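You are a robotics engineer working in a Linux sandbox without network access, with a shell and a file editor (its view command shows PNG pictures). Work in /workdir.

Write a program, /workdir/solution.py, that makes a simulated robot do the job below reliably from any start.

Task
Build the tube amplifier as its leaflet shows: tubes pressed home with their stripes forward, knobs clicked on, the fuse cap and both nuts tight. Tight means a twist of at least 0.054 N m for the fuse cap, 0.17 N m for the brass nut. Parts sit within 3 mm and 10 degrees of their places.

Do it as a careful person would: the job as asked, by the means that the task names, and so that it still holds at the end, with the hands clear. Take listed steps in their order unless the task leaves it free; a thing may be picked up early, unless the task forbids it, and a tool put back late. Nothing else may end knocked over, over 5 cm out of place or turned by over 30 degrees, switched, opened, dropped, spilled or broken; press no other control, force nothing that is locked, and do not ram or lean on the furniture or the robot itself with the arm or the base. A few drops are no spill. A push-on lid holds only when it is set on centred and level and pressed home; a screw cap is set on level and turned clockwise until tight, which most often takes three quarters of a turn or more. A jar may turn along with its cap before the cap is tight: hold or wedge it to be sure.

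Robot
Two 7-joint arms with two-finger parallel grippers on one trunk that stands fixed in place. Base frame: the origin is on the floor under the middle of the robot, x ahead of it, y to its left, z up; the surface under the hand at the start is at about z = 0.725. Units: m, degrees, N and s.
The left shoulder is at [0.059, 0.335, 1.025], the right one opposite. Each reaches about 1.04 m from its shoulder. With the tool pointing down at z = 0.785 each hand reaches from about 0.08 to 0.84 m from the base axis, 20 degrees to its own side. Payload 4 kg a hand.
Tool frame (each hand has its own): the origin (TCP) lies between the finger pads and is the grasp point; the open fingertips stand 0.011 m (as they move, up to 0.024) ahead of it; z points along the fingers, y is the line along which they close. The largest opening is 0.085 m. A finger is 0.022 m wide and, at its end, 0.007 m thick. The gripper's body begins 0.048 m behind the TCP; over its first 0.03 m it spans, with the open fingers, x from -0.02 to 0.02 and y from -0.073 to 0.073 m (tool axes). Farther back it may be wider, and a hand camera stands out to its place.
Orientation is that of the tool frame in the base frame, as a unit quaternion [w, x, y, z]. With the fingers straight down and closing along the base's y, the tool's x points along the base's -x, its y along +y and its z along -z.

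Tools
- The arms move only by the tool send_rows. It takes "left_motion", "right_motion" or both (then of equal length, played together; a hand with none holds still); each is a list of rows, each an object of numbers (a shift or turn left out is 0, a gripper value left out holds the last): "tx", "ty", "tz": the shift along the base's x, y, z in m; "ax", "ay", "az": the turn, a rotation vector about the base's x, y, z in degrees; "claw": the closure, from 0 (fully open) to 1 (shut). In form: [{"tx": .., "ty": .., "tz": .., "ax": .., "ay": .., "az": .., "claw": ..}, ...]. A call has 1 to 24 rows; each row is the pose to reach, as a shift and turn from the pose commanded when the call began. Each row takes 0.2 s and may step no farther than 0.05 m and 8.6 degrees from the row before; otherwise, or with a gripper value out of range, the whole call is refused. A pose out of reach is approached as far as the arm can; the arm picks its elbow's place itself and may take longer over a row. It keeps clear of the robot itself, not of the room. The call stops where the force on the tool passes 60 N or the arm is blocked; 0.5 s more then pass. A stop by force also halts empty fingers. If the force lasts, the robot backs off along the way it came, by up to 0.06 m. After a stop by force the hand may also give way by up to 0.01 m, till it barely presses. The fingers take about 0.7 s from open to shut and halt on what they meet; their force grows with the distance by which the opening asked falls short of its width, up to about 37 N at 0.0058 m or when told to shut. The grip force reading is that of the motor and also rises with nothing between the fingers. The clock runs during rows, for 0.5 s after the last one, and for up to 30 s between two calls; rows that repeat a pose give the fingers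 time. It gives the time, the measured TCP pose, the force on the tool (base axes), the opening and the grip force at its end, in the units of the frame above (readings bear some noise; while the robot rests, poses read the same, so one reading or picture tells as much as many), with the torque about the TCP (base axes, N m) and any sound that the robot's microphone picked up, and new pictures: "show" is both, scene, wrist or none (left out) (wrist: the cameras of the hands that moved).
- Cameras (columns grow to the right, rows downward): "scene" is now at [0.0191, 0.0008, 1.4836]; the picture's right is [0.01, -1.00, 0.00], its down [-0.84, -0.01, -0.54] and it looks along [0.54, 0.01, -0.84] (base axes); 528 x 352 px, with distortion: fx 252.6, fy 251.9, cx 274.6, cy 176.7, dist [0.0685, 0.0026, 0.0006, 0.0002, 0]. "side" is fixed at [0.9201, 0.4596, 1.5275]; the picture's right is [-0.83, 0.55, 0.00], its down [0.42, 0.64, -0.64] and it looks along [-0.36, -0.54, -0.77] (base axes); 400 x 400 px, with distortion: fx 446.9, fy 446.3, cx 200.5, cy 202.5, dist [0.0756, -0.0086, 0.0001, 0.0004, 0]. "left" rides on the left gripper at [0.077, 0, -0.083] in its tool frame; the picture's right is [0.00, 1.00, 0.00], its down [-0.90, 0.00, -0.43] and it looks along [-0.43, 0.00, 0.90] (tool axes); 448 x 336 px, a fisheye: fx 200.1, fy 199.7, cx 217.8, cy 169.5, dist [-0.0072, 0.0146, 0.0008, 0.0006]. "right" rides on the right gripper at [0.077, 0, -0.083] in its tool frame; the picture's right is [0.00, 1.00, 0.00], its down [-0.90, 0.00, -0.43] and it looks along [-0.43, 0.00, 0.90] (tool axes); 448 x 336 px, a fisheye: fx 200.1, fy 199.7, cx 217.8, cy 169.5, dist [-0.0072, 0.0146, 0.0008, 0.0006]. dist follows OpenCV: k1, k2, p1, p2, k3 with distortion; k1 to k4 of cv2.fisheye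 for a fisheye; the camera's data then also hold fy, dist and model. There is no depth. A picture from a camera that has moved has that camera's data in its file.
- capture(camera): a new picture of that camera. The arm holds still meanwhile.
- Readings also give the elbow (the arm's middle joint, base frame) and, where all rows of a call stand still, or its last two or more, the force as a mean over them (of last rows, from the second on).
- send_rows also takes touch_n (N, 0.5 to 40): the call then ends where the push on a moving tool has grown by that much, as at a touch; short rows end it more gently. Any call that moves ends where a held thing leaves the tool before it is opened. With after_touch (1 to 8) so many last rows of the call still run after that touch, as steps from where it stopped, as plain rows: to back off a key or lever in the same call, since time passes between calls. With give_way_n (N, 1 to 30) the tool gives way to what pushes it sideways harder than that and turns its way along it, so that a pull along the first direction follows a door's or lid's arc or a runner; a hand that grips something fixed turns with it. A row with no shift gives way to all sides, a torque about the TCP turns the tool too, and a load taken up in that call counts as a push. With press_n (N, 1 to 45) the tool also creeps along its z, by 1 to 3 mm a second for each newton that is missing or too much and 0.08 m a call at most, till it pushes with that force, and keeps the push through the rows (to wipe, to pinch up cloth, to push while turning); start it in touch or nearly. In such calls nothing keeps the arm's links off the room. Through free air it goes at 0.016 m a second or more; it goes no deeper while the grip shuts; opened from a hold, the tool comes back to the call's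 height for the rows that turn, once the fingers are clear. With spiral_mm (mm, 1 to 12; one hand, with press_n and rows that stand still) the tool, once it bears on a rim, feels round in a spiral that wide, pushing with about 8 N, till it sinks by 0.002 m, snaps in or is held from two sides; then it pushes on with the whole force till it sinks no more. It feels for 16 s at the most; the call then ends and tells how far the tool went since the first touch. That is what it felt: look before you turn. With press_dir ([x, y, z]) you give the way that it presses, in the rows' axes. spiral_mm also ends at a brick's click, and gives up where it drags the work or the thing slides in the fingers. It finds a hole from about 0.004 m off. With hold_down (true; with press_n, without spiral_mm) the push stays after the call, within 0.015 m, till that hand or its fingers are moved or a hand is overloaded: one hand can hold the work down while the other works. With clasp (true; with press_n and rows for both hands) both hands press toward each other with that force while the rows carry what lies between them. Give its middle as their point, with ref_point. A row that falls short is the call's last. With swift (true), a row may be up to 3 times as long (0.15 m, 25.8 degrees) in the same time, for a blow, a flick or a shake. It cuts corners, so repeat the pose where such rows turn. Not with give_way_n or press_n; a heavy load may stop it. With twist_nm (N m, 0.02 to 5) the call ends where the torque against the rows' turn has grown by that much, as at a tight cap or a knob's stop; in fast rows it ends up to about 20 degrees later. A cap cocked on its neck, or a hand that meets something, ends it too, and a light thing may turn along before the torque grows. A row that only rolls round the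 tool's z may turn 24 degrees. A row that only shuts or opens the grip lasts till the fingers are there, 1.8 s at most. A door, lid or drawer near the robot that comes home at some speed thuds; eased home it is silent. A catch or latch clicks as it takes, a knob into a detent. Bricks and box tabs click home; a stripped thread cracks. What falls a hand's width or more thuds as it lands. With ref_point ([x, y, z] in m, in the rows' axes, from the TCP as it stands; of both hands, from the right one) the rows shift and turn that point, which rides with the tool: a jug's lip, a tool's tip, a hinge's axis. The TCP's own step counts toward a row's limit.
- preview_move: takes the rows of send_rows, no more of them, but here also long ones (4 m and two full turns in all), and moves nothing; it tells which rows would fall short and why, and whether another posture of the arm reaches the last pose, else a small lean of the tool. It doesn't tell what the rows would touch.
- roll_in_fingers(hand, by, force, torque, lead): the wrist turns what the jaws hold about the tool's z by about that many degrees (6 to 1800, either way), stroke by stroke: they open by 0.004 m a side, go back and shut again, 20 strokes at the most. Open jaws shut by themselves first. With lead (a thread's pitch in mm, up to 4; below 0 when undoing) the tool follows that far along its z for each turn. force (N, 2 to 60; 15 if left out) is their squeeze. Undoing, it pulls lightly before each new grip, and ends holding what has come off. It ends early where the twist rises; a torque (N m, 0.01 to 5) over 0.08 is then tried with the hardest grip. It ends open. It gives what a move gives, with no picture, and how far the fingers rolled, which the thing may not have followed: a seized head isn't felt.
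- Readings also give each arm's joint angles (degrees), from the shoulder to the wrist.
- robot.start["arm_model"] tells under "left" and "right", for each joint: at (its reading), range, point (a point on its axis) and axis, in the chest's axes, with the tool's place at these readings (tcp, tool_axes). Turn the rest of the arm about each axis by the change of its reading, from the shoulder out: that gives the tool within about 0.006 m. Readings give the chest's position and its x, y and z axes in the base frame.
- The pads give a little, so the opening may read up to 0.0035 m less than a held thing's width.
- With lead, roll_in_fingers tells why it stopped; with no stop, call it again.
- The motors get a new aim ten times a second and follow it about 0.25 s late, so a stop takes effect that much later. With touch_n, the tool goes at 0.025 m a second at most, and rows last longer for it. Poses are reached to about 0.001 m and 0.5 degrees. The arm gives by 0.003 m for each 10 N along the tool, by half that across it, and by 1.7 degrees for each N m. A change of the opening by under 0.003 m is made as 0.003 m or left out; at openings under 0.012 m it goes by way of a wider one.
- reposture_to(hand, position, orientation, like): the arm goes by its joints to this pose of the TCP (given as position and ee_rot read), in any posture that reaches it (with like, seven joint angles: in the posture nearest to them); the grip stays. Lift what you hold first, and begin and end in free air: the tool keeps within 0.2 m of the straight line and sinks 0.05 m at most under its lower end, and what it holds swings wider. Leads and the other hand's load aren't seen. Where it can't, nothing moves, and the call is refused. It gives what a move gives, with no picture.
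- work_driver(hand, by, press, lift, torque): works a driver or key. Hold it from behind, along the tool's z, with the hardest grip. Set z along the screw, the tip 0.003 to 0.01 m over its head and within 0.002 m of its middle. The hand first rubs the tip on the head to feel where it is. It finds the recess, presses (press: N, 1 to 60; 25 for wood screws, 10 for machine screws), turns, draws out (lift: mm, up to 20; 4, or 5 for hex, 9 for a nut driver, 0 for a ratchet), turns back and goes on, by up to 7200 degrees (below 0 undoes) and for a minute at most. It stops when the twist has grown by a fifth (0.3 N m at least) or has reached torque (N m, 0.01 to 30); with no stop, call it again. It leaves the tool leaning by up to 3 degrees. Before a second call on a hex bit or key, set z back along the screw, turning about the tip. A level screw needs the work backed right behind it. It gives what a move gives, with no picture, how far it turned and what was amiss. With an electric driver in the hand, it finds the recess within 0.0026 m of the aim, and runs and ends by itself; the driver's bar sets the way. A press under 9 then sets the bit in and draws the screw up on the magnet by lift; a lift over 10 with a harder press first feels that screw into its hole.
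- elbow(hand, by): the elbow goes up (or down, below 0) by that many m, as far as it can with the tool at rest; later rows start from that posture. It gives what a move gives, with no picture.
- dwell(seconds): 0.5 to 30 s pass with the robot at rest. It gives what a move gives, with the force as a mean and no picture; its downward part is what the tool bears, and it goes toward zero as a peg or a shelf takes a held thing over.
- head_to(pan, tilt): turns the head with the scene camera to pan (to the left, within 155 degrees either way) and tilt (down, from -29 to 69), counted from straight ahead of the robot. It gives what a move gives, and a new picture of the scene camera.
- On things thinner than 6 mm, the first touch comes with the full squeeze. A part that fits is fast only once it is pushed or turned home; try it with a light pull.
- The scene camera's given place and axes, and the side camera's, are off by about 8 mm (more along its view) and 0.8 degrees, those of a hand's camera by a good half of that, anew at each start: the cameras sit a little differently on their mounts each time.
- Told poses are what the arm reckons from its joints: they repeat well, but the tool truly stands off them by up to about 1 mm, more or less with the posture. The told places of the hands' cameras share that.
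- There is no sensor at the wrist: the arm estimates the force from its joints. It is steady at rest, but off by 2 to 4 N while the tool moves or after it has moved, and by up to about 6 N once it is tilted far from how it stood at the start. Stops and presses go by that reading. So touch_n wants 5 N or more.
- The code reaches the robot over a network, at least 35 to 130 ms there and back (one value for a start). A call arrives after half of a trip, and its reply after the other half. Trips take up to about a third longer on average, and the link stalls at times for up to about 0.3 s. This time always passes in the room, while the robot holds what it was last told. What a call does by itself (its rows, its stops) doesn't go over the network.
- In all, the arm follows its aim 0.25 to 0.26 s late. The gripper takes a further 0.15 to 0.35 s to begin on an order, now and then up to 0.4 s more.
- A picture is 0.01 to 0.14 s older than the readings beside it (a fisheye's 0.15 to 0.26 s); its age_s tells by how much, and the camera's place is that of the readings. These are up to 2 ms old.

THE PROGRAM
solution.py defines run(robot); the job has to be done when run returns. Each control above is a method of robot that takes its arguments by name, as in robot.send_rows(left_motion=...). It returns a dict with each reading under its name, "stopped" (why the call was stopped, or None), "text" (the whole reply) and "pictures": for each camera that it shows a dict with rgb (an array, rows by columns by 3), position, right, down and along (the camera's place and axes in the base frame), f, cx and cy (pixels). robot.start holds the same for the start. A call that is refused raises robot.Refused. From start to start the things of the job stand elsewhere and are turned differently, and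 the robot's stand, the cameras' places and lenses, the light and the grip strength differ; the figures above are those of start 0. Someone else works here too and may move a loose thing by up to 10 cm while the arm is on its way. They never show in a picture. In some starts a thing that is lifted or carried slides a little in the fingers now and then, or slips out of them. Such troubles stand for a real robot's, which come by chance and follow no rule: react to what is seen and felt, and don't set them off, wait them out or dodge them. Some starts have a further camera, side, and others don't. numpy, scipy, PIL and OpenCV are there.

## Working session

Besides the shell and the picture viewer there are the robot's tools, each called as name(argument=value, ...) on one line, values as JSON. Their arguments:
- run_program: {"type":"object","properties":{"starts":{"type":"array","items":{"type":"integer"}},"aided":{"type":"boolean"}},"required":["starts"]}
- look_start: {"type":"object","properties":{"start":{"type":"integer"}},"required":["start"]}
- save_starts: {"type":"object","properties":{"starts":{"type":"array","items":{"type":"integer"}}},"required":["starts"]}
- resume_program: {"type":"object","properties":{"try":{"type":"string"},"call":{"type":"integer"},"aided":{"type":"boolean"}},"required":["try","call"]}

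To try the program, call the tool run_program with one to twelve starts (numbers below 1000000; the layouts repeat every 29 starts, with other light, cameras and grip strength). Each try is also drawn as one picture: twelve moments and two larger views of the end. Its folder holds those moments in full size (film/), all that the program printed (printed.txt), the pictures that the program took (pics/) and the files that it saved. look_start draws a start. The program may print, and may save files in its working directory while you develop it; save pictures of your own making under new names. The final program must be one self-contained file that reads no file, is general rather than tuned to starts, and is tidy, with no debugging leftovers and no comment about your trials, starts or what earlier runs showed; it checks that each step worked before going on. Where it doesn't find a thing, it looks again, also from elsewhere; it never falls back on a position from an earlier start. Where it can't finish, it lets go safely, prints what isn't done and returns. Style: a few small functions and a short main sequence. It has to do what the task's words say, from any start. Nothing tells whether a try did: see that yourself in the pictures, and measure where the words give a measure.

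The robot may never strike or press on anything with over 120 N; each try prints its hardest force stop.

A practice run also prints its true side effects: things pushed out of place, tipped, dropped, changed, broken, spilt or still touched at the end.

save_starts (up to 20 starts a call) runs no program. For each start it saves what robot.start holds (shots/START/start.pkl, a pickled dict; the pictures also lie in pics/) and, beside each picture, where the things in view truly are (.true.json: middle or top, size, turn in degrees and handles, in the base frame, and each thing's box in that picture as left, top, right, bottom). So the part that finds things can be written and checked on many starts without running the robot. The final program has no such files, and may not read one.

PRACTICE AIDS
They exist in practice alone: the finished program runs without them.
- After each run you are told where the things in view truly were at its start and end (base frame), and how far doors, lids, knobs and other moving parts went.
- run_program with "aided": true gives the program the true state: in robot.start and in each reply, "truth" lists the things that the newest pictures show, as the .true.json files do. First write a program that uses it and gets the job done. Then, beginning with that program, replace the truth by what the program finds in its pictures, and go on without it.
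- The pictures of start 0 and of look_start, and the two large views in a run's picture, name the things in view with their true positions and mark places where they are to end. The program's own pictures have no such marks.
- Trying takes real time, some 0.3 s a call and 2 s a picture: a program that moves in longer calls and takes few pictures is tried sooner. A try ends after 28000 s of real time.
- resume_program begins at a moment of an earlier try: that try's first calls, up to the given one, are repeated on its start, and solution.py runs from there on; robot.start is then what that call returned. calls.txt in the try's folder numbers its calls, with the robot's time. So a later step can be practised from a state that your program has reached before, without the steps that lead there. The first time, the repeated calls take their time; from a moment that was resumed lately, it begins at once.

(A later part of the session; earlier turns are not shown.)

```bash
cd /workdir && grep -n PRINT runs/028_start128/log.txt | head -40; cat t31.py; cat t37.py; cat ev.py; cat src/z_debug.py
```

```text
324:[703 1421s]  PRINT right spacer: the spacer is no longer where it was
423:[857 1767s]  PRINT left nut: the nut slipped out of the fingers
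513:[1042 2116s]  PRINT right nut: the right nut is not home
538:[1076 2189s]  PRINT right nut: the right nut is not home
563:[1109 2256s]  PRINT right nut: the right nut is not home
589:[1143 2319s]  PRINT right nut: the right nut is not home
614:[1176 2381s]  PRINT right nut: the right nut is not home
641:[1211 2457s]  PRINT right nut: the right nut is not home
667:[1245 2519s]  PRINT right nut: the right nut is not home
692:[1278 2582s]  PRINT right nut: the right nut is not home
717:[1311 2648s]  PRINT right nut: the right nut is not home
742:[1344 2709s]  PRINT right nut: the right nut is not home
767:[1377 2770s]  PRINT right nut: the right nut is not home
792:[1410 2834s]  PRINT right nut: the right nut is not home
796:[1412 2838s] PRINT Not done: right nut, left knob, middle knob, right knob
from ev import *
r=Run(26,56); e=r.at('refit',130); c=r.state(e); _,g,V=r.obj(e['args']); p=refit(c,g,V); print(mm(p.at),p.tilt,p.merit)
for k in range(3):
    c.parts=[q for q in c.parts if q.kind is not COVER]+[p]; t0=time.time()
    arm,h,pose,op,st=pick_plan(c,p,V,SEATS[0]); print(arm.name,h.style,h.lean,angle_between(pose[1][:,2],-UP),op,st,time.time()-t0)
    if not st: break
    cost,pose=table_plan(arm,h,free_spots(c,2)); p=h.moved(pose); print(' laid',cost,mm(p.at),p.tilt,angle_between(pose[1][:,2],-UP))
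    # rests
    z=p.axes[2]; i=np.abs(z).argmax(); up=p.axes[:,i]*np.sign(z[i]); R=rotmat(cross(up,UP)); p=Part(COVER,np.r_[p.at[:2],TABLE_Z+COVER.size[i]/2],R@p.axes,1)
r=Run(26,57)
for e in [e for e in r.events('refit') if e['n']>=925][:4]:
    c=r.state(e); _,g,V=r.obj(e['args']); p=refit(c,g,V); t=r.true_of(p,e['n']); print(e['n'],mm(g.at),p.kind.name,mm(p.at),round(p.tilt),round(p.merit,2),mm(t['centre']),t['tilt'])
    if p.merit>0.5:
        c.parts=c.parts+[p]
        try: arm,h,pose,op,st=pick_plan(c,p,V,c.seats[0]); print('  ',arm.name,h.style,h.lean,angle_between(pose[1][:,2],-UP),op,st)
        except Trouble as t: print(t)
from ev import *
for d in sorted(glob.glob('runs/02[2-8]_start*')):
    if not os.path.exists(d+'/events.pkl'): continue
    r=Run('/workdir/'+d); out=[]
    for e in r.events('insert'):
        if 'nut' in e['args'][1][1]:
            tr=[x for x in r.events('track_chassis') if e['n0']<=x['n']<=e['n']]; ft=[x for x in r.events('feel_top') if e['n0']<=x['n']<=e['n']]
            if tr:
                S=tr[-1]['after']; a=[a for a in S['arms'] if a['hold']][0]; at=a['aim'][0]+a['aim'][1]@a['hold'][2]
                t=r.true_of(Part(NUT,at,np.eye(3)),tr[-1]['n']); out.append('%s:%s%s'%(e['args'][1][1][0],t and t['tilt'],'(%.1f)'%(ft[-1]['result']*1000) if ft and 'result' in ft[-1] else ''))
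    print(d[5:].replace('start',''),*out[:4],end=' | ')
import os; os.environ['OMP_NUM_THREADS']='1'
exec(open('/workdir/dev.py').read())
import json,time
from PIL import Image
cv2.setNumThreads(1)
KINDS={k.name:k for k in (COVER,FUSE,CAP,SMALL_TUBE,LARGE_TUBE,SPACER,PLATE,NUT,KNOB)}
NAMES={'cover':'transformer cover','nut':'brass nut','knob':'amplifier knob'}
def mm(v): return np.round(np.asarray(v,float)*1000,1).tolist()
class Stub:
    Refused=Exception
class Run:
    def __init__(s,d,start=None):
        s.dir=d if start is None else '/workdir/runs/%03d_start%d'%(d,start); s.ev=[]; s.name=s.dir.split('/')[-1]
        with open(s.dir+'/events.pkl','rb') as f:
            try:
                while 1: s.ev.append(pickle.load(f))
            except (EOFError,pickle.UnpicklingError): pass
        s.start=s.ev[0]['start']; s.truths={e['n']:e['truth'] for e in s.ev if e['name']=='truth'}; s.cell=None
        s.files=dict(zip([int(l.split()[0]) for l in open(s.dir+'/calls.txt') if l.split()[-1] in('capture','head_to')],sorted(glob.glob(s.dir+'/pics/*.json'),key=lambda f:int(f.split('/')[-1].split('_')[0]))[len(glob.glob(s.dir+'/pics/000*.json')):]))
    def W(s,cam,w):
        if np.ndim(w)==2 or cam=='scene': return w if np.ndim(w)==2 else [w,w]
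        if not hasattr(s,'ws'):
            e=s.events('spot_parts')[0]; n=s.events('calibrate')[-1]['n']; V=[v for v in s.obj(e['args'][1],False) if v.id[0]<=n]; S=e['before']
            s.ws={k:find_whites([v for v in V if v.id[1]==k],S['chassis'],S['mat']) for k in ('left','right')}
        return s.ws[cam]
    def events(s,name): return [e for e in s.ev if e['name']==name]
    def at(s,name,n): return min(s.events(name),key=lambda e:abs(e['n']-n))
    def pic(s,id):
        b=s.files[id[0]][:-5]; assert b.endswith(id[1]); p=json.load(open(b+'.json')); p['rgb']=np.array(Image.open(b+'.png').convert('RGB')); p.setdefault('model',None); return p
    def obj(s,x,study=True):
        if isinstance(x,tuple) and x and isinstance(x[0],str):
            if x[0]=='Hold': return Hold(KINDS[x[1]],*x[2:])
            if x[0]=='Part': return Part(KINDS[x[1]],*x[2:])
            if x[0]=='Kind': return KINDS[x[1]]
            if x[0]=='Seat': return next(q for q in SEATS if q.name==x[1])
            if x[0]=='Arm': return s.cell.arms[x[1]=='right']
            if x[0]=='Cell': return s.cell
            if x[0]=='View':
                v=View(s.pic(x[1]),x[4]); v.id=x[1]; v.told_at,v.told_axes=x[2],x[3]; v.white,v.balls=x[5],x[6]
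                if study and x[5] is not None:
                    w=View(s.pic(x[1]),x[4]); studied(w,s.W(x[1][1],x[5]),x[6]); v.evidence,v.edges,v.clear=w.evidence,w.edges,w.clear
                return v
        if isinstance(x,list): return [s.obj(e,study) for e in x]
        if isinstance(x,dict): return {k:s.obj(v,study) for k,v in x.items()}
        return x
    def state(s,e,when='before',views=False):
        r=Stub(); r.start=s.start; S=e[when]; c=s.cell=Cell(r,SEATS); c.reply=S['reply']
        c.mat,c.chassis,c.parts,c.seats,c.failed_grips=(s.obj(S[k]) for k in('mat','chassis','parts','seats','failed_grips'))
        c.failed_grips=[g if len(g)==2 else (g,np.eye(3)) for g in c.failed_grips]
        c.fitted=[x for q in SEATS if q not in c.seats for x in q.solids()]
        for a,d in zip(c.arms,S['arms']): a.aim,a.hold,a.mount,a.whites=tuple(d['aim']),s.obj(d['hold']),d['mount'],d['white']
        if c.mat:
            g=plane_grid(c.mat[0]+[-0.25,0,TABLE_Z],np.eye(3),0.08,0.28,0.02); c.table=S.get('table') or (g,np.ones(g.shape[:2]))
        c.strayed={KINDS[k] for k in S.get('strayed',())}
        if views: c.views=s.obj(s.events('spot_parts')[0]['args'][1])
        return c
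    def truth(s,n): return s.truths[max(k for k in s.truths if k<=n)]
    def true_of(s,p,n):
        c=[t for t in s.truth(n) if t['name']==NAMES.get(p.kind.name,p.kind.name)]
        return min(c,key=lambda t:np.linalg.norm(t['centre']-p.at)) if c else None
def crop(view,parts,point=None,half=40,scale=4,cols=((0,255,0),(255,0,255),(0,255,255)),raw=False):
    point=parts[0].at if point is None else point
    c=np.round(view.project(np.asarray(point,float))).astype(int); im=np.pad(view.rgb,((400,400),(400,400),(0,0))); c=np.clip(c,-300,700)
    im=im[c[1]-half+400:c[1]+half+400,c[0]-half+400:c[0]+half+400]
    im=np.ascontiguousarray(np.clip(cv2.resize(im,None,fx=scale,fy=scale,interpolation=cv2.INTER_CUBIC),0,255).astype(np.uint8))
    for p,col in zip([] if raw else parts,cols*5):
        L=p.kind.lines; eye=(view.pose()[0]-p.at)@p.axes*1000
        a,b=(((eye-L[:,:3])*n).sum(1)>0 for n in(L[:,6:9],L[:,9:12])); ok=(a!=b)|(a&(L[:,12]>0))
        for u in (view.project(p.at+L[ok,:3].astype(float)/1000@p.axes.T)-c+half+0.5)*scale-0.5: cv2.circle(im,(int(u[0]*8),int(u[1]*8)),8,col,-1,cv2.LINE_AA,3)
    return im


import time, pickle, traceback, builtins
np.set_printoptions(precision=4, suppress=True, linewidth=220)
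NAMES = {'cover': 'transformer cover', 'nut': 'brass nut', 'knob': 'amplifier knob'}
CAP_T = 4300
import resource
class G: cell = None; depth = 0; log = None; ev = None; n = 0; t = 0; truth = []; T0 = time.time(); known = {}
def log(*a):
    if G.log: builtins.print('[%d %.0fs]' % (G.n, G.t) + ' ' * G.depth, *a, file=G.log, flush=True)
def print(*a):
    log('PRINT', *a)
    if ':' not in str(a[0]) or 'Not done' in str(a[0]): builtins.print(*a)
def mm(v): return np.round(np.asarray(v) * 1000, 1).tolist()
def plain(x):
    if isinstance(x, Hold): return ('Hold', x.kind.name, x.at.copy(), x.axes.copy(), x.width, x.style)
    if isinstance(x, Part): return ('Part', x.kind.name, x.at.copy(), x.axes.copy(), x.merit)
    if isinstance(x, Kind): return ('Kind', x.name)
    if isinstance(x, Seat): return ('Seat', x.name)
    if isinstance(x, Arm): return ('Arm', x.name)
    if isinstance(x, Cell): return ('Cell',)
    if isinstance(x, View): return ('View', x.id, x.told_at, x.told_axes, x.mount.copy(), getattr(x, 'white', None), getattr(x, 'balls', None))
    if isinstance(x, (list, tuple)): return [plain(e) for e in x]
    if isinstance(x, dict): return {k: plain(v) for k, v in x.items()}
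    if isinstance(x, np.ndarray): return x.copy()
    return x if isinstance(x, (int, float, str, bool, type(None), np.generic)) else repr(x)
def snapshot():
    c = G.cell
    return plain(dict(mat=c.mat, chassis=c.chassis, parts=c.parts, seats=c.seats, failed_grips=c.failed_grips, table=c.table, strayed=[k.name for k in c.strayed],
                      arms=[dict(aim=a.aim, hold=a.hold, mount=a.mount, white=a.whites) for a in c.arms],
                      reply={k: v for k, v in c.reply.items() if k not in ('pictures', 'text', 'truth', 'arm_model')}))
def event(name, **kw):
    if G.ev: pickle.dump(dict(name=name, n=G.n, t=G.t, **kw), G.ev); G.ev.flush()
class Spy:
    def __init__(s, r): s.r = r; s.start = r.start; s.Refused = r.Refused
    def __getattr__(s, k):
        def f(**kw):
            if G.t > CAP_T: raise SystemError('time cap')
            out = getattr(s.r, k)(**kw); G.n += 1; G.t = out.get('t', G.t)
            for cam, p in (out.get('pictures') or {}).items(): p['id'] = (G.n, cam)
            if out.get('truth') and out.get('pictures'):
                G.truth = [t for t in out['truth'] if 'centre' in t]; event('truth', truth=G.truth)
                for t in G.truth:
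                    if t['name'] in ('amplifier chassis', 'green work mat'): G.known[t['name']] = t
            if k != 'capture': event('call', kind=k, kw=kw, out={a: b for a, b in out.items() if a not in ('pictures', 'truth')})
            opts = {a: b for a, b in kw.items() if not a.endswith('motion') and a != 'press_dir'}
            if k == 'send_rows' and (opts or out['stopped'] or out.get('heard')):
                h = 'left' if 'left_motion' in kw else 'right'; c = G.cell; a = c.arms[h == 'right']; c.reply = out
                where = mm(a.at)
                if a.hold and c.chassis:
                    p = a.hold.moved((a.at, a.axes)).moved(inverse(*c.chassis)); where = ('foot', mm(p.at - p.axes[:, 2] * p.kind.height / 2))
                log('   .', h[0], opts, where, 'F', out[h + '_contact_force'], 'T', out[h + '_torque'], 'w', out[h + '_width'], (out['stopped'] or '').replace('stopped in ', '')[:90], out.get('heard') or '')
            return out
        return f
_init = View.__init__
def _view_init(s, picture, mount): _init(s, picture, mount); s.id = picture.get('id')
View.__init__ = _view_init
_studied = studied
def studied(view, white, balls): view.white, view.balls = white, balls; return _studied(view, white, balls)
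_cell_init = Cell.__init__
def _ci(s, robot, seats): G.cell = s; _cell_init(s, robot, seats)
Cell.__init__ = _ci
def versus(p, truth=None):
    c = [t for t in truth or G.truth if t['name'] == NAMES.get(p.kind.name, p.kind.name)]
    if not c: return 'truth -'
    t = min(c, key=lambda t: np.linalg.norm(t['centre'] - p.at))
    return 'err %s tilt %.0f/%s yaw %.0f/%s' % (mm(p.at - t['centre']), p.tilt, t['tilt'], angle_about(UP, X, p.axes[:, 0]), t['yaw'])
def show(x):
    if isinstance(x, Hold): return '<hold %s %s lean %.0f at %s>' % (x.kind.name, x.style, x.lean, mm(x.at))
    if isinstance(x, Part): return '<%s %s tilt %.0f m %.2f>' % (x.kind.name, mm(x.at), x.tilt, x.merit)
    if isinstance(x, (Kind, Seat, Arm)): return x.name
    if isinstance(x, Cell): return ''
    if isinstance(x, View): return 'v%s' % (x.id and x.id[0])
    if isinstance(x, np.ndarray): return str(x.round(3).tolist()) if x.ndim == 1 else 'z%s' % x[:, 2].round(2).tolist()
    if isinstance(x, (list, tuple)): return '(' + ' '.join(show(e) for e in x[:8]) + ')'
    return '%.3f' % x if isinstance(x, float) else str(x)[:20]
def held(a): return a.hold and show(a.hold) + ' ' + versus(a.hold.moved((a.at, a.axes)))
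def chassis_error():
    c, t = G.cell.chassis, G.known.get('amplifier chassis')
    return t and 'chassis err %s yaw %.1f/%s tilt %.1f/%s' % (mm(c[0] + c[1] @ [0, 0.005, 0.0073] - t['centre']), angle_about(UP, X, c[1][:, 0]), t['yaw'], angle_between(c[1][:, 2], UP), t['tilt'])
def seat_error(seat):
    p = seat.part().moved(G.cell.chassis); return versus(p)
AFTER = dict(overview=lambda r, *a: chassis_error(), calibrate=lambda r, *a: (chassis_error(), [a.mount for a in G.cell.arms], [a.whites.round().tolist() for a in G.cell.arms]),
             track_chassis=lambda r, c, v: (chassis_error(), [held(a) for a in c.arms if a.hold]), refit=lambda r, *a: versus(r),
             take_stock=lambda r, *a: (mm(G.cell.mat[0]), angle_about(UP, X, G.cell.mat[1][:, 0]), G.known.get('green work mat'), [show(p) for p in G.cell.parts]),
             check_hold=lambda r, a, *b: held(a), read_stripe=lambda r, a: held(a), refit_hold=lambda r, a, *b: versus(r.moved((a.at, a.axes))),
             feel_top=lambda r, a, seat: ('%.1f mm' % (r * 1000), seat_error(seat)), insert=lambda r, a, seat: seat_error(seat))
def traced(name, keep):
    f = globals()[name]
    def g(*a, **kw):
        before = snapshot() if keep else None; args = plain(a) if keep else None; n0 = G.n; t0 = time.process_time(); mark = len(G.log.buffer_marks) if 0 else 0
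        log('>', name, ' '.join(show(x) for x in a)); G.depth += 1
        try: r = f(*a, **kw)
        except BaseException as e:
            G.depth -= 1; log('!', name, repr(e))
            if keep: event(name, n0=n0, args=args, kw=plain(kw), before=before, error=repr(e))
            raise
        G.depth -= 1
        log('<', name, '' if r is None else show(r), 'cpu %.1f' % (time.process_time() - t0), AFTER[name](r, *a) if name in AFTER else '')
        if keep: event(name, n0=n0, args=args, kw=plain(kw), before=before, after=snapshot(), result=plain(r))
        return r
    globals()[name] = g
for _n in '''overview calibrate place_chassis touch_deck take_stock spot_parts examine refit pick_plan grasp put_down refit_hold meeting_plan hand_over read_stripe
 find_chassis_again hover track_chassis check_hold lower find_keyway press_home press_on_top feel_top insert screw tighten recover fit survey'''.split():
    if _n in globals(): traced(_n, True)
_run = run
def run(robot):
    G.log, G.ev = open('log.txt', 'w'), open('events.pkl', 'wb')
    event('start', start={k: v for k, v in robot.start.items() if k != 'pictures'})
    try:
        _run(Spy(robot))
    except Exception:
        log(traceback.format_exc()); builtins.print(traceback.format_exc()[-300:])
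    builtins.print('t %.0f calls %d real %.0f cpu %.0f rss %d' % (G.t, G.n, time.time() - G.T0, time.process_time(), resource.getrusage(resource.RUSAGE_SELF).ru_maxrss // 1024))
```

```bash
cd /workdir && sed -n 405,540p runs/028_start128/log.txt | cut -c1-260
```

```text
[836 1722s]   < feel_top 0.000 cpu 0.6 ('0.1 mm', 'err [0.1, -1.4, -81.0] tilt 3/3 yaw 35/35.0')
[836 1722s]  < insert  cpu 1.6 err [0.1, -1.4, -81.0] tilt 3/3 yaw 35/35.0
[836 1722s] < fit True cpu 13.5 
[836 1722s] > fit  left nut
[836 1722s]  > examine  <nut [604.5, -191.8, 740.9] tilt 7 m 1.06>
[849 1745s]   > refit  <nut [604.5, -191.8, 740.9] tilt 7 m 1.06> (v841 v844 v849)
[849 1745s]   < refit <nut [604.1, -191.8, 739.9] tilt 0 m 1.06> cpu 0.8 err [0.1, 0.2, -1.1] tilt 0/0 yaw 160/169.0
[849 1745s]  < examine (<nut [604.1, -191.8, 739.9] tilt 0 m 1.06> (v841 v844 v849)) cpu 2.7 
[849 1745s]  > pick_plan  <nut [604.1, -191.8, 739.9] tilt 0 m 1.06> (v841 v844 v849) left nut
[849 1745s]  < pick_plan (right <hold nut top lean 0 at [0.0, 0.0, 22.7]> ([0.604, -0.192, 0.763] z[-0.0, 0.0, -1.0]) 0.042 False) cpu 6.0 
[849 1745s]  > grasp right <nut [604.1, -191.8, 739.9] tilt 0 m 1.06> <hold nut top lean 0 at [0.0, 0.0, 22.7]> ([0.604, -0.192, 0.763] z[-0.0, 0.0, -1.0]) 0.042 left nut
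[854 1762s]      . r {'touch_n': 6} [603.6, -191.7, 762.8] F [0.8, 0.0, 1.6] T [0.03, 0.07, -0.06] w 0.0423  
[856 1765s]  < grasp  cpu 0.4 
[856 1765s]  > insert right left nut
[856 1765s]   > hover right left nut
[857 1767s]       . r {} ('foot', [-37.8, -175.3, 123.1]) F [-0.5, -0.6, -0.7] T [0.24, -0.07, -0.08] w 0.0 row 4 (right hand): the held thing left the tool; the commanded pose is now the measured o 
[857 1767s]   ! hover Trouble('the nut slipped out of the fingers')
[857 1767s]  ! insert Trouble('the nut slipped out of the fingers')
[857 1767s]  PRINT left nut: the nut slipped out of the fingers
[857 1767s]  > recover  (small tube large tube)
[857 1767s]  < recover  cpu 0.0 
[857 1767s]  > examine  <nut [591.0, -178.6, 746.0] tilt 0 m 2.00>
[868 1784s]   > refit  <nut [591.0, -178.6, 746.0] tilt 0 m 2.00> (v861 v864 v868)
[868 1784s]   < refit <nut [595.8, -163.8, 746.3] tilt 87 m 0.06> cpu 0.7 err [-58.2, 54.2, 5.3] tilt 87/180 yaw 140/-35.0
[868 1784s]   > spot_parts  (v861 v864 v868) (nut) [0.591, -0.179, 0.746] (0.130 0.130) 3
[868 1784s]   < spot_parts  cpu 1.1 
[868 1784s]  < examine (<nut [595.8, -163.8, 746.3] tilt 87 m 0.06> (v861 v864 v868)) cpu 3.1 
[868 1784s]  > examine  <nut [771.1, -184.4, 741.2] tilt 6 m 0.96>
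[879 1805s]   > refit  <nut [771.1, -184.4, 741.2] tilt 6 m 0.96> (v871 v874 v879)
[879 1805s]   < refit <nut [770.9, -185.6, 739.9] tilt 2 m 0.98> cpu 0.5 err [0.9, 0.4, -1.1] tilt 2/0 yaw -96/168.0
[879 1805s]  < examine (<nut [770.9, -185.6, 739.9] tilt 2 m 0.98> (v871 v874 v879)) cpu 2.1 
[879 1805s]  > pick_plan  <nut [770.9, -185.6, 739.9] tilt 2 m 0.98> (v871 v874 v879) left nut
[879 1805s]  < pick_plan (right <hold nut top lean 10 at [0.0, 0.0, 25.2]> ([0.767, -0.187, 0.765] z[0.16, 0.06, -0.99]) 0.042 False) cpu 9.2 
[879 1805s]  > grasp right <nut [770.9, -185.6, 739.9] tilt 2 m 0.98> <hold nut top lean 10 at [0.0, 0.0, 25.2]> ([0.767, -0.187, 0.765] z[0.16, 0.06, -0.99]) 0.042 left nut
[884 1825s]      . r {'touch_n': 6} [766.8, -187.3, 764.3] F [-0.4, -0.4, 2.2] T [0.2, 0.1, 0.02] w 0.0432  
[886 1828s]  < grasp  cpu 0.3 
[886 1828s]  > insert right left nut
[886 1828s]   > hover right left nut
[889 1833s]    > track_chassis  v889
[889 1833s]    < track_chassis True cpu 0.2 ('chassis err [-0.2, 0.8, -0.5] yaw 34.5/35.0 tilt 2.9/3', ['<hold nut top lean 10 at [0.2, 0.0, 24.8]> err [0.7, 0.6, -0.5] tilt 3/3 yaw -130/134.0'])
[890 1835s]   < hover  cpu 0.8 
[890 1835s]   > lower right left nut
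[891 1836s]       . r {'touch_n': 6} ('foot', [-117.1, -0.1, 45.5]) F [-0.3, -0.5, 3.3] T [0.24, -0.05, -0.07] w 0.0241 row 4 (right hand): the force on the tool changed by as much as was asked; the commanded p 
[891 1836s]   < lower  cpu 0.0 
[893 1839s]   > feel_top  left nut
[896 1846s]       . r {'touch_n': 6} [428.5, -77.8, 843.8] F [0.5, 0.3, 2.7] T [0.05, 0.15, -0.11] w 0.0096 row 10 (right hand): the force on the tool changed by as much as was asked; the commanded  
[897 1847s]       . r {'touch_n': 6} [428.4, -77.8, 843.8] F [0.1, 0.4, 1.8] T [0.07, 0.08, -0.1] w 0.0096 row 3 (right hand): the force on the tool changed by as much as was asked; the commanded p 
[898 1848s]   < feel_top 0.006 cpu 0.2 ('6.2 mm', 'err [0.4, 1.2, -27.9] tilt 3/3 yaw 35/134.0')
[898 1848s]  < insert  cpu 1.0 err [0.4, 1.2, -27.9] tilt 3/3 yaw 35/134.0
[898 1848s]  > tighten  left nut
[898 1848s]   > screw  left nut
[901 1854s]       . r {'touch_n': 6} [428.8, -77.4, 833.2] F [0.9, 0.1, 1.4] T [0.3, 0.24, -0.1] w 0.0316  
[903 1858s]       . r {'twist_nm': 0.25} [429.4, -77.8, 832.6] F [-2.8, -0.4, 2.8] T [0.27, -0.33, 0.02] w 0.0223  
[907 1864s]       . r {'twist_nm': 0.25} [428.5, -77.3, 832.1] F [-3.4, -0.4, 1.4] T [0.08, -0.28, -0.31] w 0.0223  
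[911 1871s]       . r {'twist_nm': 0.25} [428.4, -77.0, 832.0] F [-2.6, -0.3, 1.3] T [0.25, 0.09, -0.09] w 0.022  
[915 1878s]       . r {'twist_nm': 0.25} [428.4, -77.2, 832.3] F [-3.8, -0.1, 2.8] T [0.2, -0.1, -0.02] w 0.022  
[919 1886s]       . r {'twist_nm': 0.25} [428.4, -77.1, 832.1] F [0.1, 0.3, 3.5] T [0.14, 0.16, -0.14] w 0.022  
[923 1894s]       . r {'twist_nm': 0.25} [428.6, -77.3, 831.9] F [-1.4, -0.1, 2.8] T [0.19, -0.06, -0.22] w 0.022  
[927 1901s]       . r {'twist_nm': 0.25} [428.6, -77.2, 831.6] F [0.3, -0.5, 3.5] T [0.21, 0.03, -0.14] w 0.022  
[931 1909s]       . r {'twist_nm': 0.25} [428.7, -77.2, 831.6] F [-2.7, -1.0, 3.1] T [0.37, -0.04, -0.1] w 0.022  
[935 1916s]       . r {'twist_nm': 0.25} [428.7, -77.2, 831.4] F [-2.4, -1.3, 2.5] T [0.27, 0.16, -0.2] w 0.022  
[939 1924s]       . r {'twist_nm': 0.25} [428.8, -77.4, 830.9] F [-2.5, -0.9, 3.3] T [0.13, 0.14, -0.09] w 0.022  
[943 1931s]       . r {'twist_nm': 0.25} [429.0, -77.3, 831.0] F [-1.9, -0.3, 3.0] T [0.23, 0.22, -0.05] w 0.0223  
[947 1940s]       . r {'twist_nm': 0.25} [429.2, -77.3, 830.9] F [-2.0, -1.3, 2.8] T [0.28, 0.1, 0.01] w 0.022  
[951 1948s]       . r {'twist_nm': 0.25} [429.4, -77.2, 830.5] F [-3.0, -0.8, 3.6] T [0.28, -0.03, -0.11] w 0.022  
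[955 1956s]       . r {'twist_nm': 0.25} [429.4, -77.1, 830.0] F [-3.1, -0.6, 3.5] T [0.13, 0.01, -0.17] w 0.022  
[959 1963s]       . r {'twist_nm': 0.25} [429.4, -77.0, 829.8] F [-2.6, -0.7, 2.0] T [0.21, 0.09, -0.07] w 0.022  
[963 1972s]       . r {'twist_nm': 0.25} [429.9, -77.2, 829.5] F [-2.8, -2.2, 2.1] T [0.36, 0.06, -0.09] w 0.022  
[967 1981s]       . r {'twist_nm': 0.25} [430.0, -77.4, 830.0] F [-2.0, -0.4, 0.7] T [0.18, 0.13, -0.2] w 0.022  
[971 1988s]       . r {'twist_nm': 0.25} [430.0, -77.3, 829.6] F [-3.0, -1.0, 1.5] T [0.35, 0.09, -0.02] w 0.022  
[975 1996s]       . r {'twist_nm': 0.25} [430.4, -77.3, 828.6] F [-3.3, -1.2, 0.9] T [0.28, 0.01, -0.26] w 0.022  
[979 2004s]       . r {'twist_nm': 0.25} [430.3, -77.3, 828.7] F [-3.0, -1.5, 1.4] T [0.3, 0.03, -0.08] w 0.022  
[983 2012s]       . r {'twist_nm': 0.25} [430.3, -77.3, 829.0] F [-2.8, -2.0, 3.1] T [0.45, -0.02, -0.02] w 0.022  
[987 2020s]       . r {'twist_nm': 0.25} [430.4, -77.4, 828.9] F [-3.7, -1.0, 2.0] T [0.18, 0.24, -0.05] w 0.022  
[991 2028s]       . r {'twist_nm': 0.25} [430.9, -77.3, 828.3] F [-3.0, -0.6, 2.0] T [0.25, 0.0, -0.04] w 0.022  
[995 2036s]       . r {'twist_nm': 0.25} [431.3, -77.3, 827.8] F [-2.9, -0.3, 1.7] T [0.13, 0.01, 0.04] w 0.022  
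[999 2041s]       . r {'twist_nm': 0.25} [431.1, -76.6, 828.1] F [-0.4, 0.6, -0.3] T [0.32, 0.05, -0.48] w 0.0223 row 3 (right hand): the torque grew by the amount asked; the commanded pose is now the mea 
[1003 2046s]       . r {'twist_nm': 0.25} [430.7, -76.5, 827.4] F [-0.2, -0.6, 0.4] T [0.26, -0.12, 0.13] w 0.0223 row 3 (right hand): the torque grew by the amount asked; the commanded pose is now the mea 
[1006 2049s]   < screw True cpu 0.9 
[1006 2049s]   > feel_top  left nut
[1010 2059s]       . r {'touch_n': 6} [428.3, -78.0, 837.7] F [-0.3, 0.8, 2.3] T [0.03, 0.04, -0.02] w 0.0093 row 12 (right hand): the force on the tool changed by as much as was asked; the commanded  
[1011 2060s]       . r {'touch_n': 6} [428.5, -77.9, 837.8] F [0.2, 0.2, 0.9] T [0.16, 0.04, -0.02] w 0.0093 row 3 (right hand): the force on the tool changed by as much as was asked; the commanded p 
[1012 2062s]   < feel_top 0.000 cpu 0.2 ('0.2 mm', 'err [0.4, 1.2, -27.9] tilt 3/3 yaw 35/134.0')
[1012 2062s]  < tighten  cpu 1.1 
[1012 2062s] < fit True cpu 26.2 
[1012 2062s] > fit  right nut
[1012 2062s]  > examine  <nut [654.6, -216.5, 741.1] tilt 4 m 0.88>
[1023 2081s]   > refit  <nut [654.6, -216.5, 741.1] tilt 4 m 0.88> (v1016 v1019 v1023)
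[1023 2081s]   < refit <nut [655.6, -216.9, 739.7] tilt 0 m 1.04> cpu 0.6 err [0.6, 1.1, -1.3] tilt 0/180 yaw 31/-35.0
[1023 2081s]  < examine (<nut [655.6, -216.9, 739.7] tilt 0 m 1.04> (v1016 v1019 v1023)) cpu 2.1 
[1023 2081s]  > pick_plan  <nut [655.6, -216.9, 739.7] tilt 0 m 1.04> (v1016 v1019 v1023) right nut
[1023 2081s]  < pick_plan (right <hold nut top lean 0 at [0.0, 0.0, 22.7]> ([0.656, -0.217, 0.762] z[0.0, 0.0, -1.0]) 0.042 False) cpu 5.7 
[1023 2081s]  > grasp right <nut [655.6, -216.9, 739.7] tilt 0 m 1.04> <hold nut top lean 0 at [0.0, 0.0, 22.7]> ([0.656, -0.217, 0.762] z[0.0, 0.0, -1.0]) 0.042 right nut
[1028 2094s]      . r {'touch_n': 6} [656.0, -216.7, 762.5] F [-0.8, 1.1, 2.3] T [-0.05, -0.1, -0.04] w 0.042  
[1030 2097s]  < grasp  cpu 0.2 
[1030 2097s]  > insert right right nut
[1030 2097s]   > hover right right nut
[1033 2102s]    > track_chassis  v1033
[1033 2102s]    < track_chassis True cpu 0.3 ('chassis err [0.2, -0.2, -0.5] yaw 35.2/35.0 tilt 2.9/3', ['<hold nut top lean 0 at [0.1, 0.0, 22.8]> err [-0.4, 0.7, -2.0] tilt 3/177 yaw 139/79.0'])
[1034 2104s]   < hover  cpu 0.6 
[1034 2104s]   > lower right right nut
[1035 2105s]       . r {'touch_n': 6} ('foot', [117.3, 0.1, 42.6]) F [0.0, -0.1, 0.6] T [0.36, -0.02, -0.24] w 0.022  
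[1035 2105s]   < lower  cpu 0.0 
[1037 2108s]   > feel_top  right nut
[1040 2114s]       . r {'touch_n': 6} [622.9, 55.7, 847.8] F [-0.8, -0.4, 1.7] T [0.2, 0.0, -0.15] w 0.0087 row 13 (right hand): the force on the tool changed by as much as was asked; the commanded  
[1041 2115s]       . r {'touch_n': 6} [622.8, 55.7, 847.8] F [-0.2, 0.2, 0.9] T [0.15, 0.11, -0.14] w 0.0087 row 2 (right hand): the force on the tool changed by as much as was asked; the commanded p 
[1042 2116s]   < feel_top -0.000 cpu 0.1 ('-0.1 mm', 'err [-0.3, 1.9, -28.6] tilt 3/177 yaw 35/79.0')
[1042 2116s]  ! insert Trouble('the right nut is not home')
[1042 2116s]  PRINT right nut: the right nut is not home
[1042 2116s]  > recover  (small tube large tube)
[1043 2118s]  < recover  cpu 0.0 
[1043 2118s]  > examine  <nut [623.7, 55.9, 817.4] tilt 3 m 2.00>
[1055 2142s]   > refit  <nut [623.7, 55.9, 817.4] tilt 3 m 2.00> (v1048 v1051 v1055)
[1055 2142s]   < refit <nut [624.3, 55.4, 817.8] tilt 4 m 1.12> cpu 0.8 err [0.3, 0.4, -0.2] tilt 4/177 yaw -162/81.0
[1055 2142s]  < examine (<nut [624.3, 55.4, 817.8] tilt 4 m 1.12> (v1048 v1051 v1055)) cpu 2.6 
[1055 2142s]  > pick_plan  <nut [624.3, 55.4, 817.8] tilt 4 m 1.12> (v1048 v1051 v1055) right nut
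[1055 2142s]  < pick_plan (left <hold nut top lean 0 at [0.0, 0.0, 22.7]> ([0.623, 0.055, 0.84] z[0.07, 0.02, -1.0]) 0.042 False) cpu 12.4 
[1055 2142s]  > grasp left <nut [624.3, 55.4, 817.8] tilt 4 m 1.12> <hold nut top lean 0 at [0.0, 0.0, 22.7]> ([0.623, 0.055, 0.84] z[0.07, 0.02, -1.0]) 0.042 right nut
[1061 2168s]      . l {'touch_n': 6} [622.0, 55.5, 839.2] F [-2.4, -1.2, -1.1] T [0.15, -0.32, 0.12] w 0.0423  
[1064 2172s]  < grasp  cpu 0.5 
[1064 2172s]  > insert left right nut
[1064 2172s]   > hover left right nut
[1067 2174s]    > track_chassis  v1067
[1067 2174s]    < track_chassis True cpu 0.3 ('chassis err [-0.0, -0.4, -0.4] yaw 35.0/35.0 tilt 2.9/3', ['<hold nut top lean 0 at [-0.4, 0.0, 21.5]> err [-0.7, 0.0, -0.3] tilt 3/178 yaw -174/65.0'])
[1068 2176s]   < hover  cpu 0.5 
[1068 2176s]   > lower left right nut
[1069 2177s]       . l {'touch_n': 6} ('foot', [116.5, 0.9, 42.5]) F [-1.9, 0.0, -1.8] T [-0.02, -0.37, 0.13] w 0.0223  
[1069 2177s]   < lower  cpu 0.0 
[1071 2180s]   > feel_top  right nut
[1074 2186s]       . l {'touch_n': 6} [622.2, 55.3, 848.4] F [-2.4, -1.7, -0.5] T [0.41, -0.26, -0.09] w 0.0087 row 12 (left hand): the force on the tool changed by as much as was asked; the commanded p 
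[1075 2188s]       . l {'touch_n': 6} [622.2, 55.0, 848.4] F [-1.8, -1.6, -0.2] T [0.35, -0.21, -0.14] w 0.0087 row 3 (left hand): the force on the tool changed by as much as was asked; the commanded po 
[1076 2189s]   < feel_top 0.000 cpu 0.2 ('0.4 mm', 'err [-0.3, -0.7, -26.5] tilt 3/178 yaw 35/65.0')
[1076 2189s]  ! insert Trouble('the right nut is not home')
[1076 2189s]  PRINT right nut: the right nut is not home
[1076 2189s]  > recover  (small tube large tube)
[1077 2191s]  < recover  cpu 0.0 
```

```bash
cd /workdir && python t37.py 2>&1 | tr '|' '\n' | awk '{printf "%s |", $0} END {print ""}' | cut -c1-6000
```

```text
022_13  | 022_16  | 022_2  | 022_20  | 022_21  | 022_23  | 022_28  | 022_5  | 022_7  | 022_8  | 023_0  | 023_13  | 023_18  | 023_25  | 023_3  | 023_5  | 024_29 l:3(6.2) r:2(6.2)  | 024_31  | 024_32  | 024_34 l:4(6.3) r:1(6.0)  | 024_36  | 024_38  | 024_40  | 024_41  | 024_45 l:1(5.2) r:2(6.5)  | 024_49  | 024_55 l:2(6.8) r:1(6.3)  | 025_35  | 025_37 l:6(5.8) r:3(5.5)  | 025_42 l:2(6.0) r:0(5.8)  | 025_43 l:8(6.3) r:5(4.5)  | 025_48 l:3(5.4) r:4(5.0)  | 025_50  | 025_52 l:3(6.2) r:2(6.3)  | 025_56  | 025_57  | 025_70  | 026_30 l:0(6.6) r:3(6.2)  | 026_33  | 026_39 l:2(6.4) r:1(6.1)  | 026_44 l:4(6.0) r:1(6.2)  | 026_46 l:3(4.7) r:3(5.6)  | 026_50 l:0(6.0) r:2(5.2)  | 026_51 l:5(6.5) r:1(5.9)  | 026_53 l:4(6.5) r:2(6.1)  | 026_54 l:3(4.4) r:2(5.8)  | 026_56  | 026_57 l:1(6.6) r:2(4.8)  | 026_70 l:3(5.7) r:2(6.0)  | 027_101 l:8(6.5) r:5(4.3)  | 027_102 l:3(6.2) r:1(6.0)  | 027_104 l:1(4.4) r:2(5.3)  | 027_107 l:1(5.9) r:3(5.7)  | 027_110 l:3(4.3) r:2(5.7)  | 027_112 l:2(4.6) r:1(5.6)  | 027_116 l:1(7.1) r:1(6.1)  | 027_119 l:3(6.2) r:3(6.0)  | 027_33 l:6(6.3) r:1(5.8)  | 027_47 l:5(6.0) r:2(6.0)  | 027_56 l:1(5.7) r:2(6.2)  | 027_57 l:2(6.7) r:2(4.9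)  | 028_120 l:4(5.6) r:1(6.0)  | 028_121 l:1(6.5) r:6(6.7)  | 028_122 l:2(6.2) r:2(5.6)  | 028_123 l:3(6.2) r:3(5.6)  | 028_124 l:1(6.1) r:3(5.8)  | 028_125 l:3(5.7) r:2(3.8)  | 028_127 l:1(7.4) r:0(6.9)  | 028_128 l:3(6.2) r:177(-0.1) r:178(0.4) r:177(0.2)  | 028_129 l:5(6.5) r:7(6.6)  | 028_132 l:3(5.9) r:3(6.0)  | 028_135 l:5(5.8) r:4(5.4)  | 028_137 l:2(5.8) r:5(6.0)  |  |
```

```bash
cd /workdir && cat build.sh dev.py && grep -n "unsure\|SYMMETRIC" src/[a-j]_*.py && cat src/c_arm.py
```

```text
#!/bin/bash
# build.sh [debug]
cd /workdir
if [ "$1" = final ]; then cat src/[a-w]_*.py > solution.py; else cat src/[a-w]_*.py src/z_debug.py $2 > solution.py; fi
python -c "import solution" && echo built $(wc -l < solution.py)
import glob,pickle,sys
for f in sorted(glob.glob('/workdir/src/[a-w]_*.py')): exec(compile(open(f).read(),f,'exec'))
from mont import mont
np.set_printoptions(precision=4,suppress=True,linewidth=170)
src/f_parts.py:202:TUBES, SYMMETRIC = (SMALL_TUBE, LARGE_TUBE), (FUSE, SPACER, PLATE, NUT)
src/g_cell.py:9:        self.mat = self.chassis = self.table = self.unsure = None
src/g_cell.py:263:    if part.kind in SYMMETRIC and part.tilt > 90:
src/h_hold.py:190:    ends = [part] + [Part(kind, part.at, part.axes @ turn(X, 180))] * (kind in SYMMETRIC)
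src/j_build.py:137:    cell.unsure = seat
src/j_build.py:185:    if cell.unsure:
src/j_build.py:186:        part, cell.unsure = cell.unsure.part().moved(cell.chassis), None
src/j_build.py:237:            seat, cell.unsure = cell.seats.pop(0), None


UPPER_ARM, FOREARM, HAND = 0.4208, 0.3143, 0.3095
CAMERA_AT, CAMERA_ALONG = np.array([0.0778, 0, -0.0825]), unit([-0.431, 0, 0.902])
MAX_OPENING = 0.085


class Trouble(Exception):
    """A step did not work."""


class Fast(Exception):
    """A part that was to be taken off its seat sits fast there."""


def tip_ahead(opening):
    """How far the fingertips stand ahead of the TCP."""
    return np.sqrt(0.0572 ** 2 - (opening / 2 - 0.0052) ** 2) - 0.0327


def rows_between(start, goal, step, turn_step):
    turned = np.degrees(np.linalg.norm(rotvec(goal[1] @ start[1].T)))
    return max(np.linalg.norm(goal[0] - start[0]) / step, turned / turn_step)


def straight(start, goal, step=0.045, turn_step=8.2):
    """Poses along a straight line."""
    shift, twist = goal[0] - start[0], rotvec(goal[1] @ start[1].T)
    count = int(rows_between(start, goal, step, turn_step)) + 1
    return [(start[0] + share * shift, rotmat(share * twist) @ start[1]) for share in np.arange(1, count + 1) / count]


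class Arm:
    """One arm with its gripper and camera. aim is the pose last commanded, hold the part in its fingers,
    and source the pose in which it picked that up."""

    def __init__(self, cell, name):
        self.cell, self.robot, self.name = cell, cell.robot, name
        self.side = 1 if name == 'left' else -1
        self.shoulder = np.array([0.059, 0.335 * self.side, 1.025])
        self.model = self.robot.start['arm_model'][name]
        self.mount, self.whites, self.hold, self.source = np.zeros(6), None, None, None
        self.aim = self.at, self.axes

    @property
    def other(self):
        return self.cell.arms[self.side > 0]

    def reading(self, key):
        return np.array(self.cell.reply[f'{self.name}_{key}'], float)

    @property
    def at(self):
        return self.reading('position')

    @property
    def axes(self):
        return Rotation.from_quat(np.roll(self.reading('ee_rot'), -1)).as_matrix()

    @property
    def opening(self):
        return float(self.reading('width'))

    def forward(self, joints):
        """The tool's pose at these joint angles, and each joint's point and axis."""
        R, shift, pivots, axes = np.eye(3), np.array(self.robot.start['chest position']), [], []
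        for point, axis, angle in zip(self.model['point'], self.model['axis'], joints - self.model['at']):
            pivots.append(R @ point + shift)
            axes.append(R @ axis)
            R = R @ rotmat(np.multiply(axis, np.radians(angle)))
            shift = pivots[-1] - R @ point
        x, _, z = np.array(self.model['tool_axes'])
        return R @ self.model['tcp'] + shift, R @ frame(z, x), np.array(pivots), np.array(axes)

    def elbow_drift(self, joints):
        """How far the elbow stands to the side of its highest place."""
        pivots = self.forward(joints)[2]
        return abs((pivots[3] - self.shoulder) @ unit(cross(UP, pivots[5] - self.shoulder)))

    def rows_before_drift(self, poses, most):
        """Through how many of the poses the joints, moving as little as they can, keep the elbow's drift under this."""
        joints = self.reading('joint angles')
        for count, (at, axes) in enumerate(poses):
            for _ in range(3):
                tool_at, tool_axes, pivots, hinges = self.forward(joints)
                error = np.r_[at - tool_at, 0.3 * cv2.Rodrigues(axes @ tool_axes.T)[0].ravel()]
                J = np.r_[np.cross(hinges, tool_at - pivots).T, 0.3 * hinges.T]
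                joints = joints + np.degrees(J.T @ np.linalg.solve(J @ J.T + 2e-4 * np.eye(6), error))
            if self.elbow_drift(joints) > most or pivots[3, 1] < self.cell.wall + 0.11 + 0.004 * count:
                return count
        return len(poses)

    def tangled(self):
        """Whether the shoulder or the wrist has flipped over, or the wrist is at the end of its roll."""
        joints = self.reading('joint angles')
        return joints[5] < 5 or np.any(np.abs(joints[::2]) > [130, 110, 170, 173])

    def joints_for(self, at, axes):
        """Joint angles with the elbow up, and the distance from shoulder to wrist."""
        reach = at - HAND * axes[:, 2] - self.shoulder
        span = np.linalg.norm(reach)
        across = unit([-reach[1], reach[0], 0])
        fold = np.arccos(np.clip((span ** 2 - UPPER_ARM ** 2 - FOREARM ** 2) / (2 * UPPER_ARM * FOREARM), -1, 1))
        lean = np.arccos(reach[2] / span) - np.arctan2(FOREARM * np.sin(fold), UPPER_ARM + FOREARM * np.cos(fold))
        forearm = rotmat(across * (lean + fold))[:, 2]
        hinge = unit(cross(forearm, axes[:, 2]))
        return np.array([-self.side * np.degrees(np.arctan2(reach[1], reach[0])), np.degrees(lean), 0, np.degrees(fold),
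                         self.side * angle_about(forearm, across, hinge), angle_between(forearm, axes[:, 2]),
                         self.side * angle_about(axes[:, 2], hinge, -axes[:, 1])]), span

    def pose_for(self, joints):
        """The inverse of joints_for."""
        upper = turn(UP, -self.side * joints[0]) @ turn(Y, joints[1])
        fore = upper @ turn(Y, joints[3])
        axes = fore @ turn(UP, self.side * joints[4]) @ turn(Y, joints[5]) @ turn(UP, self.side * joints[6] + 180)
        return self.shoulder + UPPER_ARM * upper[:, 2] + FOREARM * fore[:, 2] + HAND * axes[:, 2], axes

    def strain(self, at, axes):
        """0 for an easy pose, growing towards the arm's limits, and infinite beyond them."""
        joints, span = self.joints_for(at, axes)
        wrist = at - HAND * axes[:, 2]
        used = np.array([(span - 0.67) / 0.058, (joints[0] - 45) / 35, (18 - joints[1]) / 13, (joints[3] - 120) / 20, (abs(joints[4]) - 100) / 40,
                         (joints[5] - 100) / 13, (40 - joints[5]) / 20, (abs(joints[6]) - 120) / 40,
                         (self.cell.wall + 0.22 - wrist[1]) / 0.06, (0.30 - apart(wrist, parking(self.other)[0])) / 0.12,
                         (0.26 - np.linalg.norm(wrist - self.other.shoulder)) / 0.09])
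        return np.inf if used.max() > 1 else float(np.sum(np.maximum(used, 0) ** 2))

    def send(self, poses, **options):
        """Play poses (at, axes) as rows; tell why the call stopped, if it did."""
        claw = {'claw': options.pop('claw')} if 'claw' in options else {}
        at, axes = self.aim
        rows = [dict(zip(('tx', 'ty', 'tz', 'ax', 'ay', 'az'),
                         map(float, np.r_[p - at, np.degrees(rotvec(R @ axes.T))])), **claw) for p, R in poses]
        reply = self.cell.reply = self.robot.send_rows(**{self.name + '_motion': rows}, **options)
        self.cell.snaps += 'snap' in (reply.get('heard') or '')
        self.aim = (self.at, self.axes) if reply['stopped'] or 'press_n' in options else poses[-1]
        if self.hold and self.opening < 0.6 * self.hold.width:
            raise Trouble(f'the {self.hold.kind.name} slipped out of the fingers')
        return reply['stopped']

    def swing(self, start, goal, step=0.045):
        """Poses along which the joints turn evenly, so that they stay within their ranges."""
        first, last = self.joints_for(*start)[0], self.joints_for(*goal)[0]
        first[6] += 360 * round((self.reading('joint angles')[6] - first[6]) / 360)
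        coarse = [self.pose_for(joints) for joints in np.linspace(first, last, 9)]
        count = int(8 * max(rows_between(*leg, step, 7.8) for leg in zip(coarse, coarse[1:]))) + 1
        return [self.pose_for(joints) for joints in np.linspace(first, last, count + 1)[1:-1]] + [goal]

    def play(self, poses, **options):
        for first in range(0, len(poses), 21):
            if stopped := self.send(poses[first:first + 21], **options):
                return stopped

    def line(self, at, axes=None, step=0.045, **options):
        return self.play(straight(self.aim, (at, self.aim[1] if axes is None else axes), step), **options)

    def glide(self, poses):
        """Go through free air, and raise the elbow whenever it is about to drift aside."""
        while poses:
            count = self.rows_before_drift(poses[:21], 0.11)
            if count < len(poses[:21]) and self.elbow_drift(self.reading('joint angles')) > 0.07:
                self.cell.reply = self.robot.elbow(hand=self.name, by=0.3)
                count = self.rows_before_drift(poses[:21], max(0.11, self.elbow_drift(self.reading('joint angles')) + 0.03))
            if stopped := self.send(poses[:max(count, 2)]):
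                return stopped
            poses = poses[max(count, 2):]

    def set_opening(self, opening):
        self.send([self.aim], claw=float(np.clip(1 - opening / MAX_OPENING, 0, 1)))
        return self.opening

    def ease(self):
        """Take back the push that a press has left."""
        for _ in range(3):
            push = self.reading('contact_force')[2]
            if push > 4:
                self.line(self.aim[0] + UP * 0.0007 * push)
                self.aim = self.at, self.aim[1]

    def touch(self, at, step=0.003):
        """Go on to a place till the tool is stopped twice at the same point; tell whether it was."""
        for _ in range(5):
            before = self.at
            if not self.line(at, step=step, touch_n=6):
                return False
            if np.linalg.norm(self.at - before) < 0.0008:
                break
        return True

    def rest(self):
        """Let the arm settle, and take its pose for the aim where they differ."""
        self.cell.reply = self.robot.dwell(seconds=0.5)
        if rows_between((self.at, self.axes), self.aim, 0.0014, 0.8) > 1:
            self.aim = self.at, self.axes

    def capture(self):
        self.rest()
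        return View(self.robot.capture(camera=self.name)['pictures'][self.name], self.mount)
```

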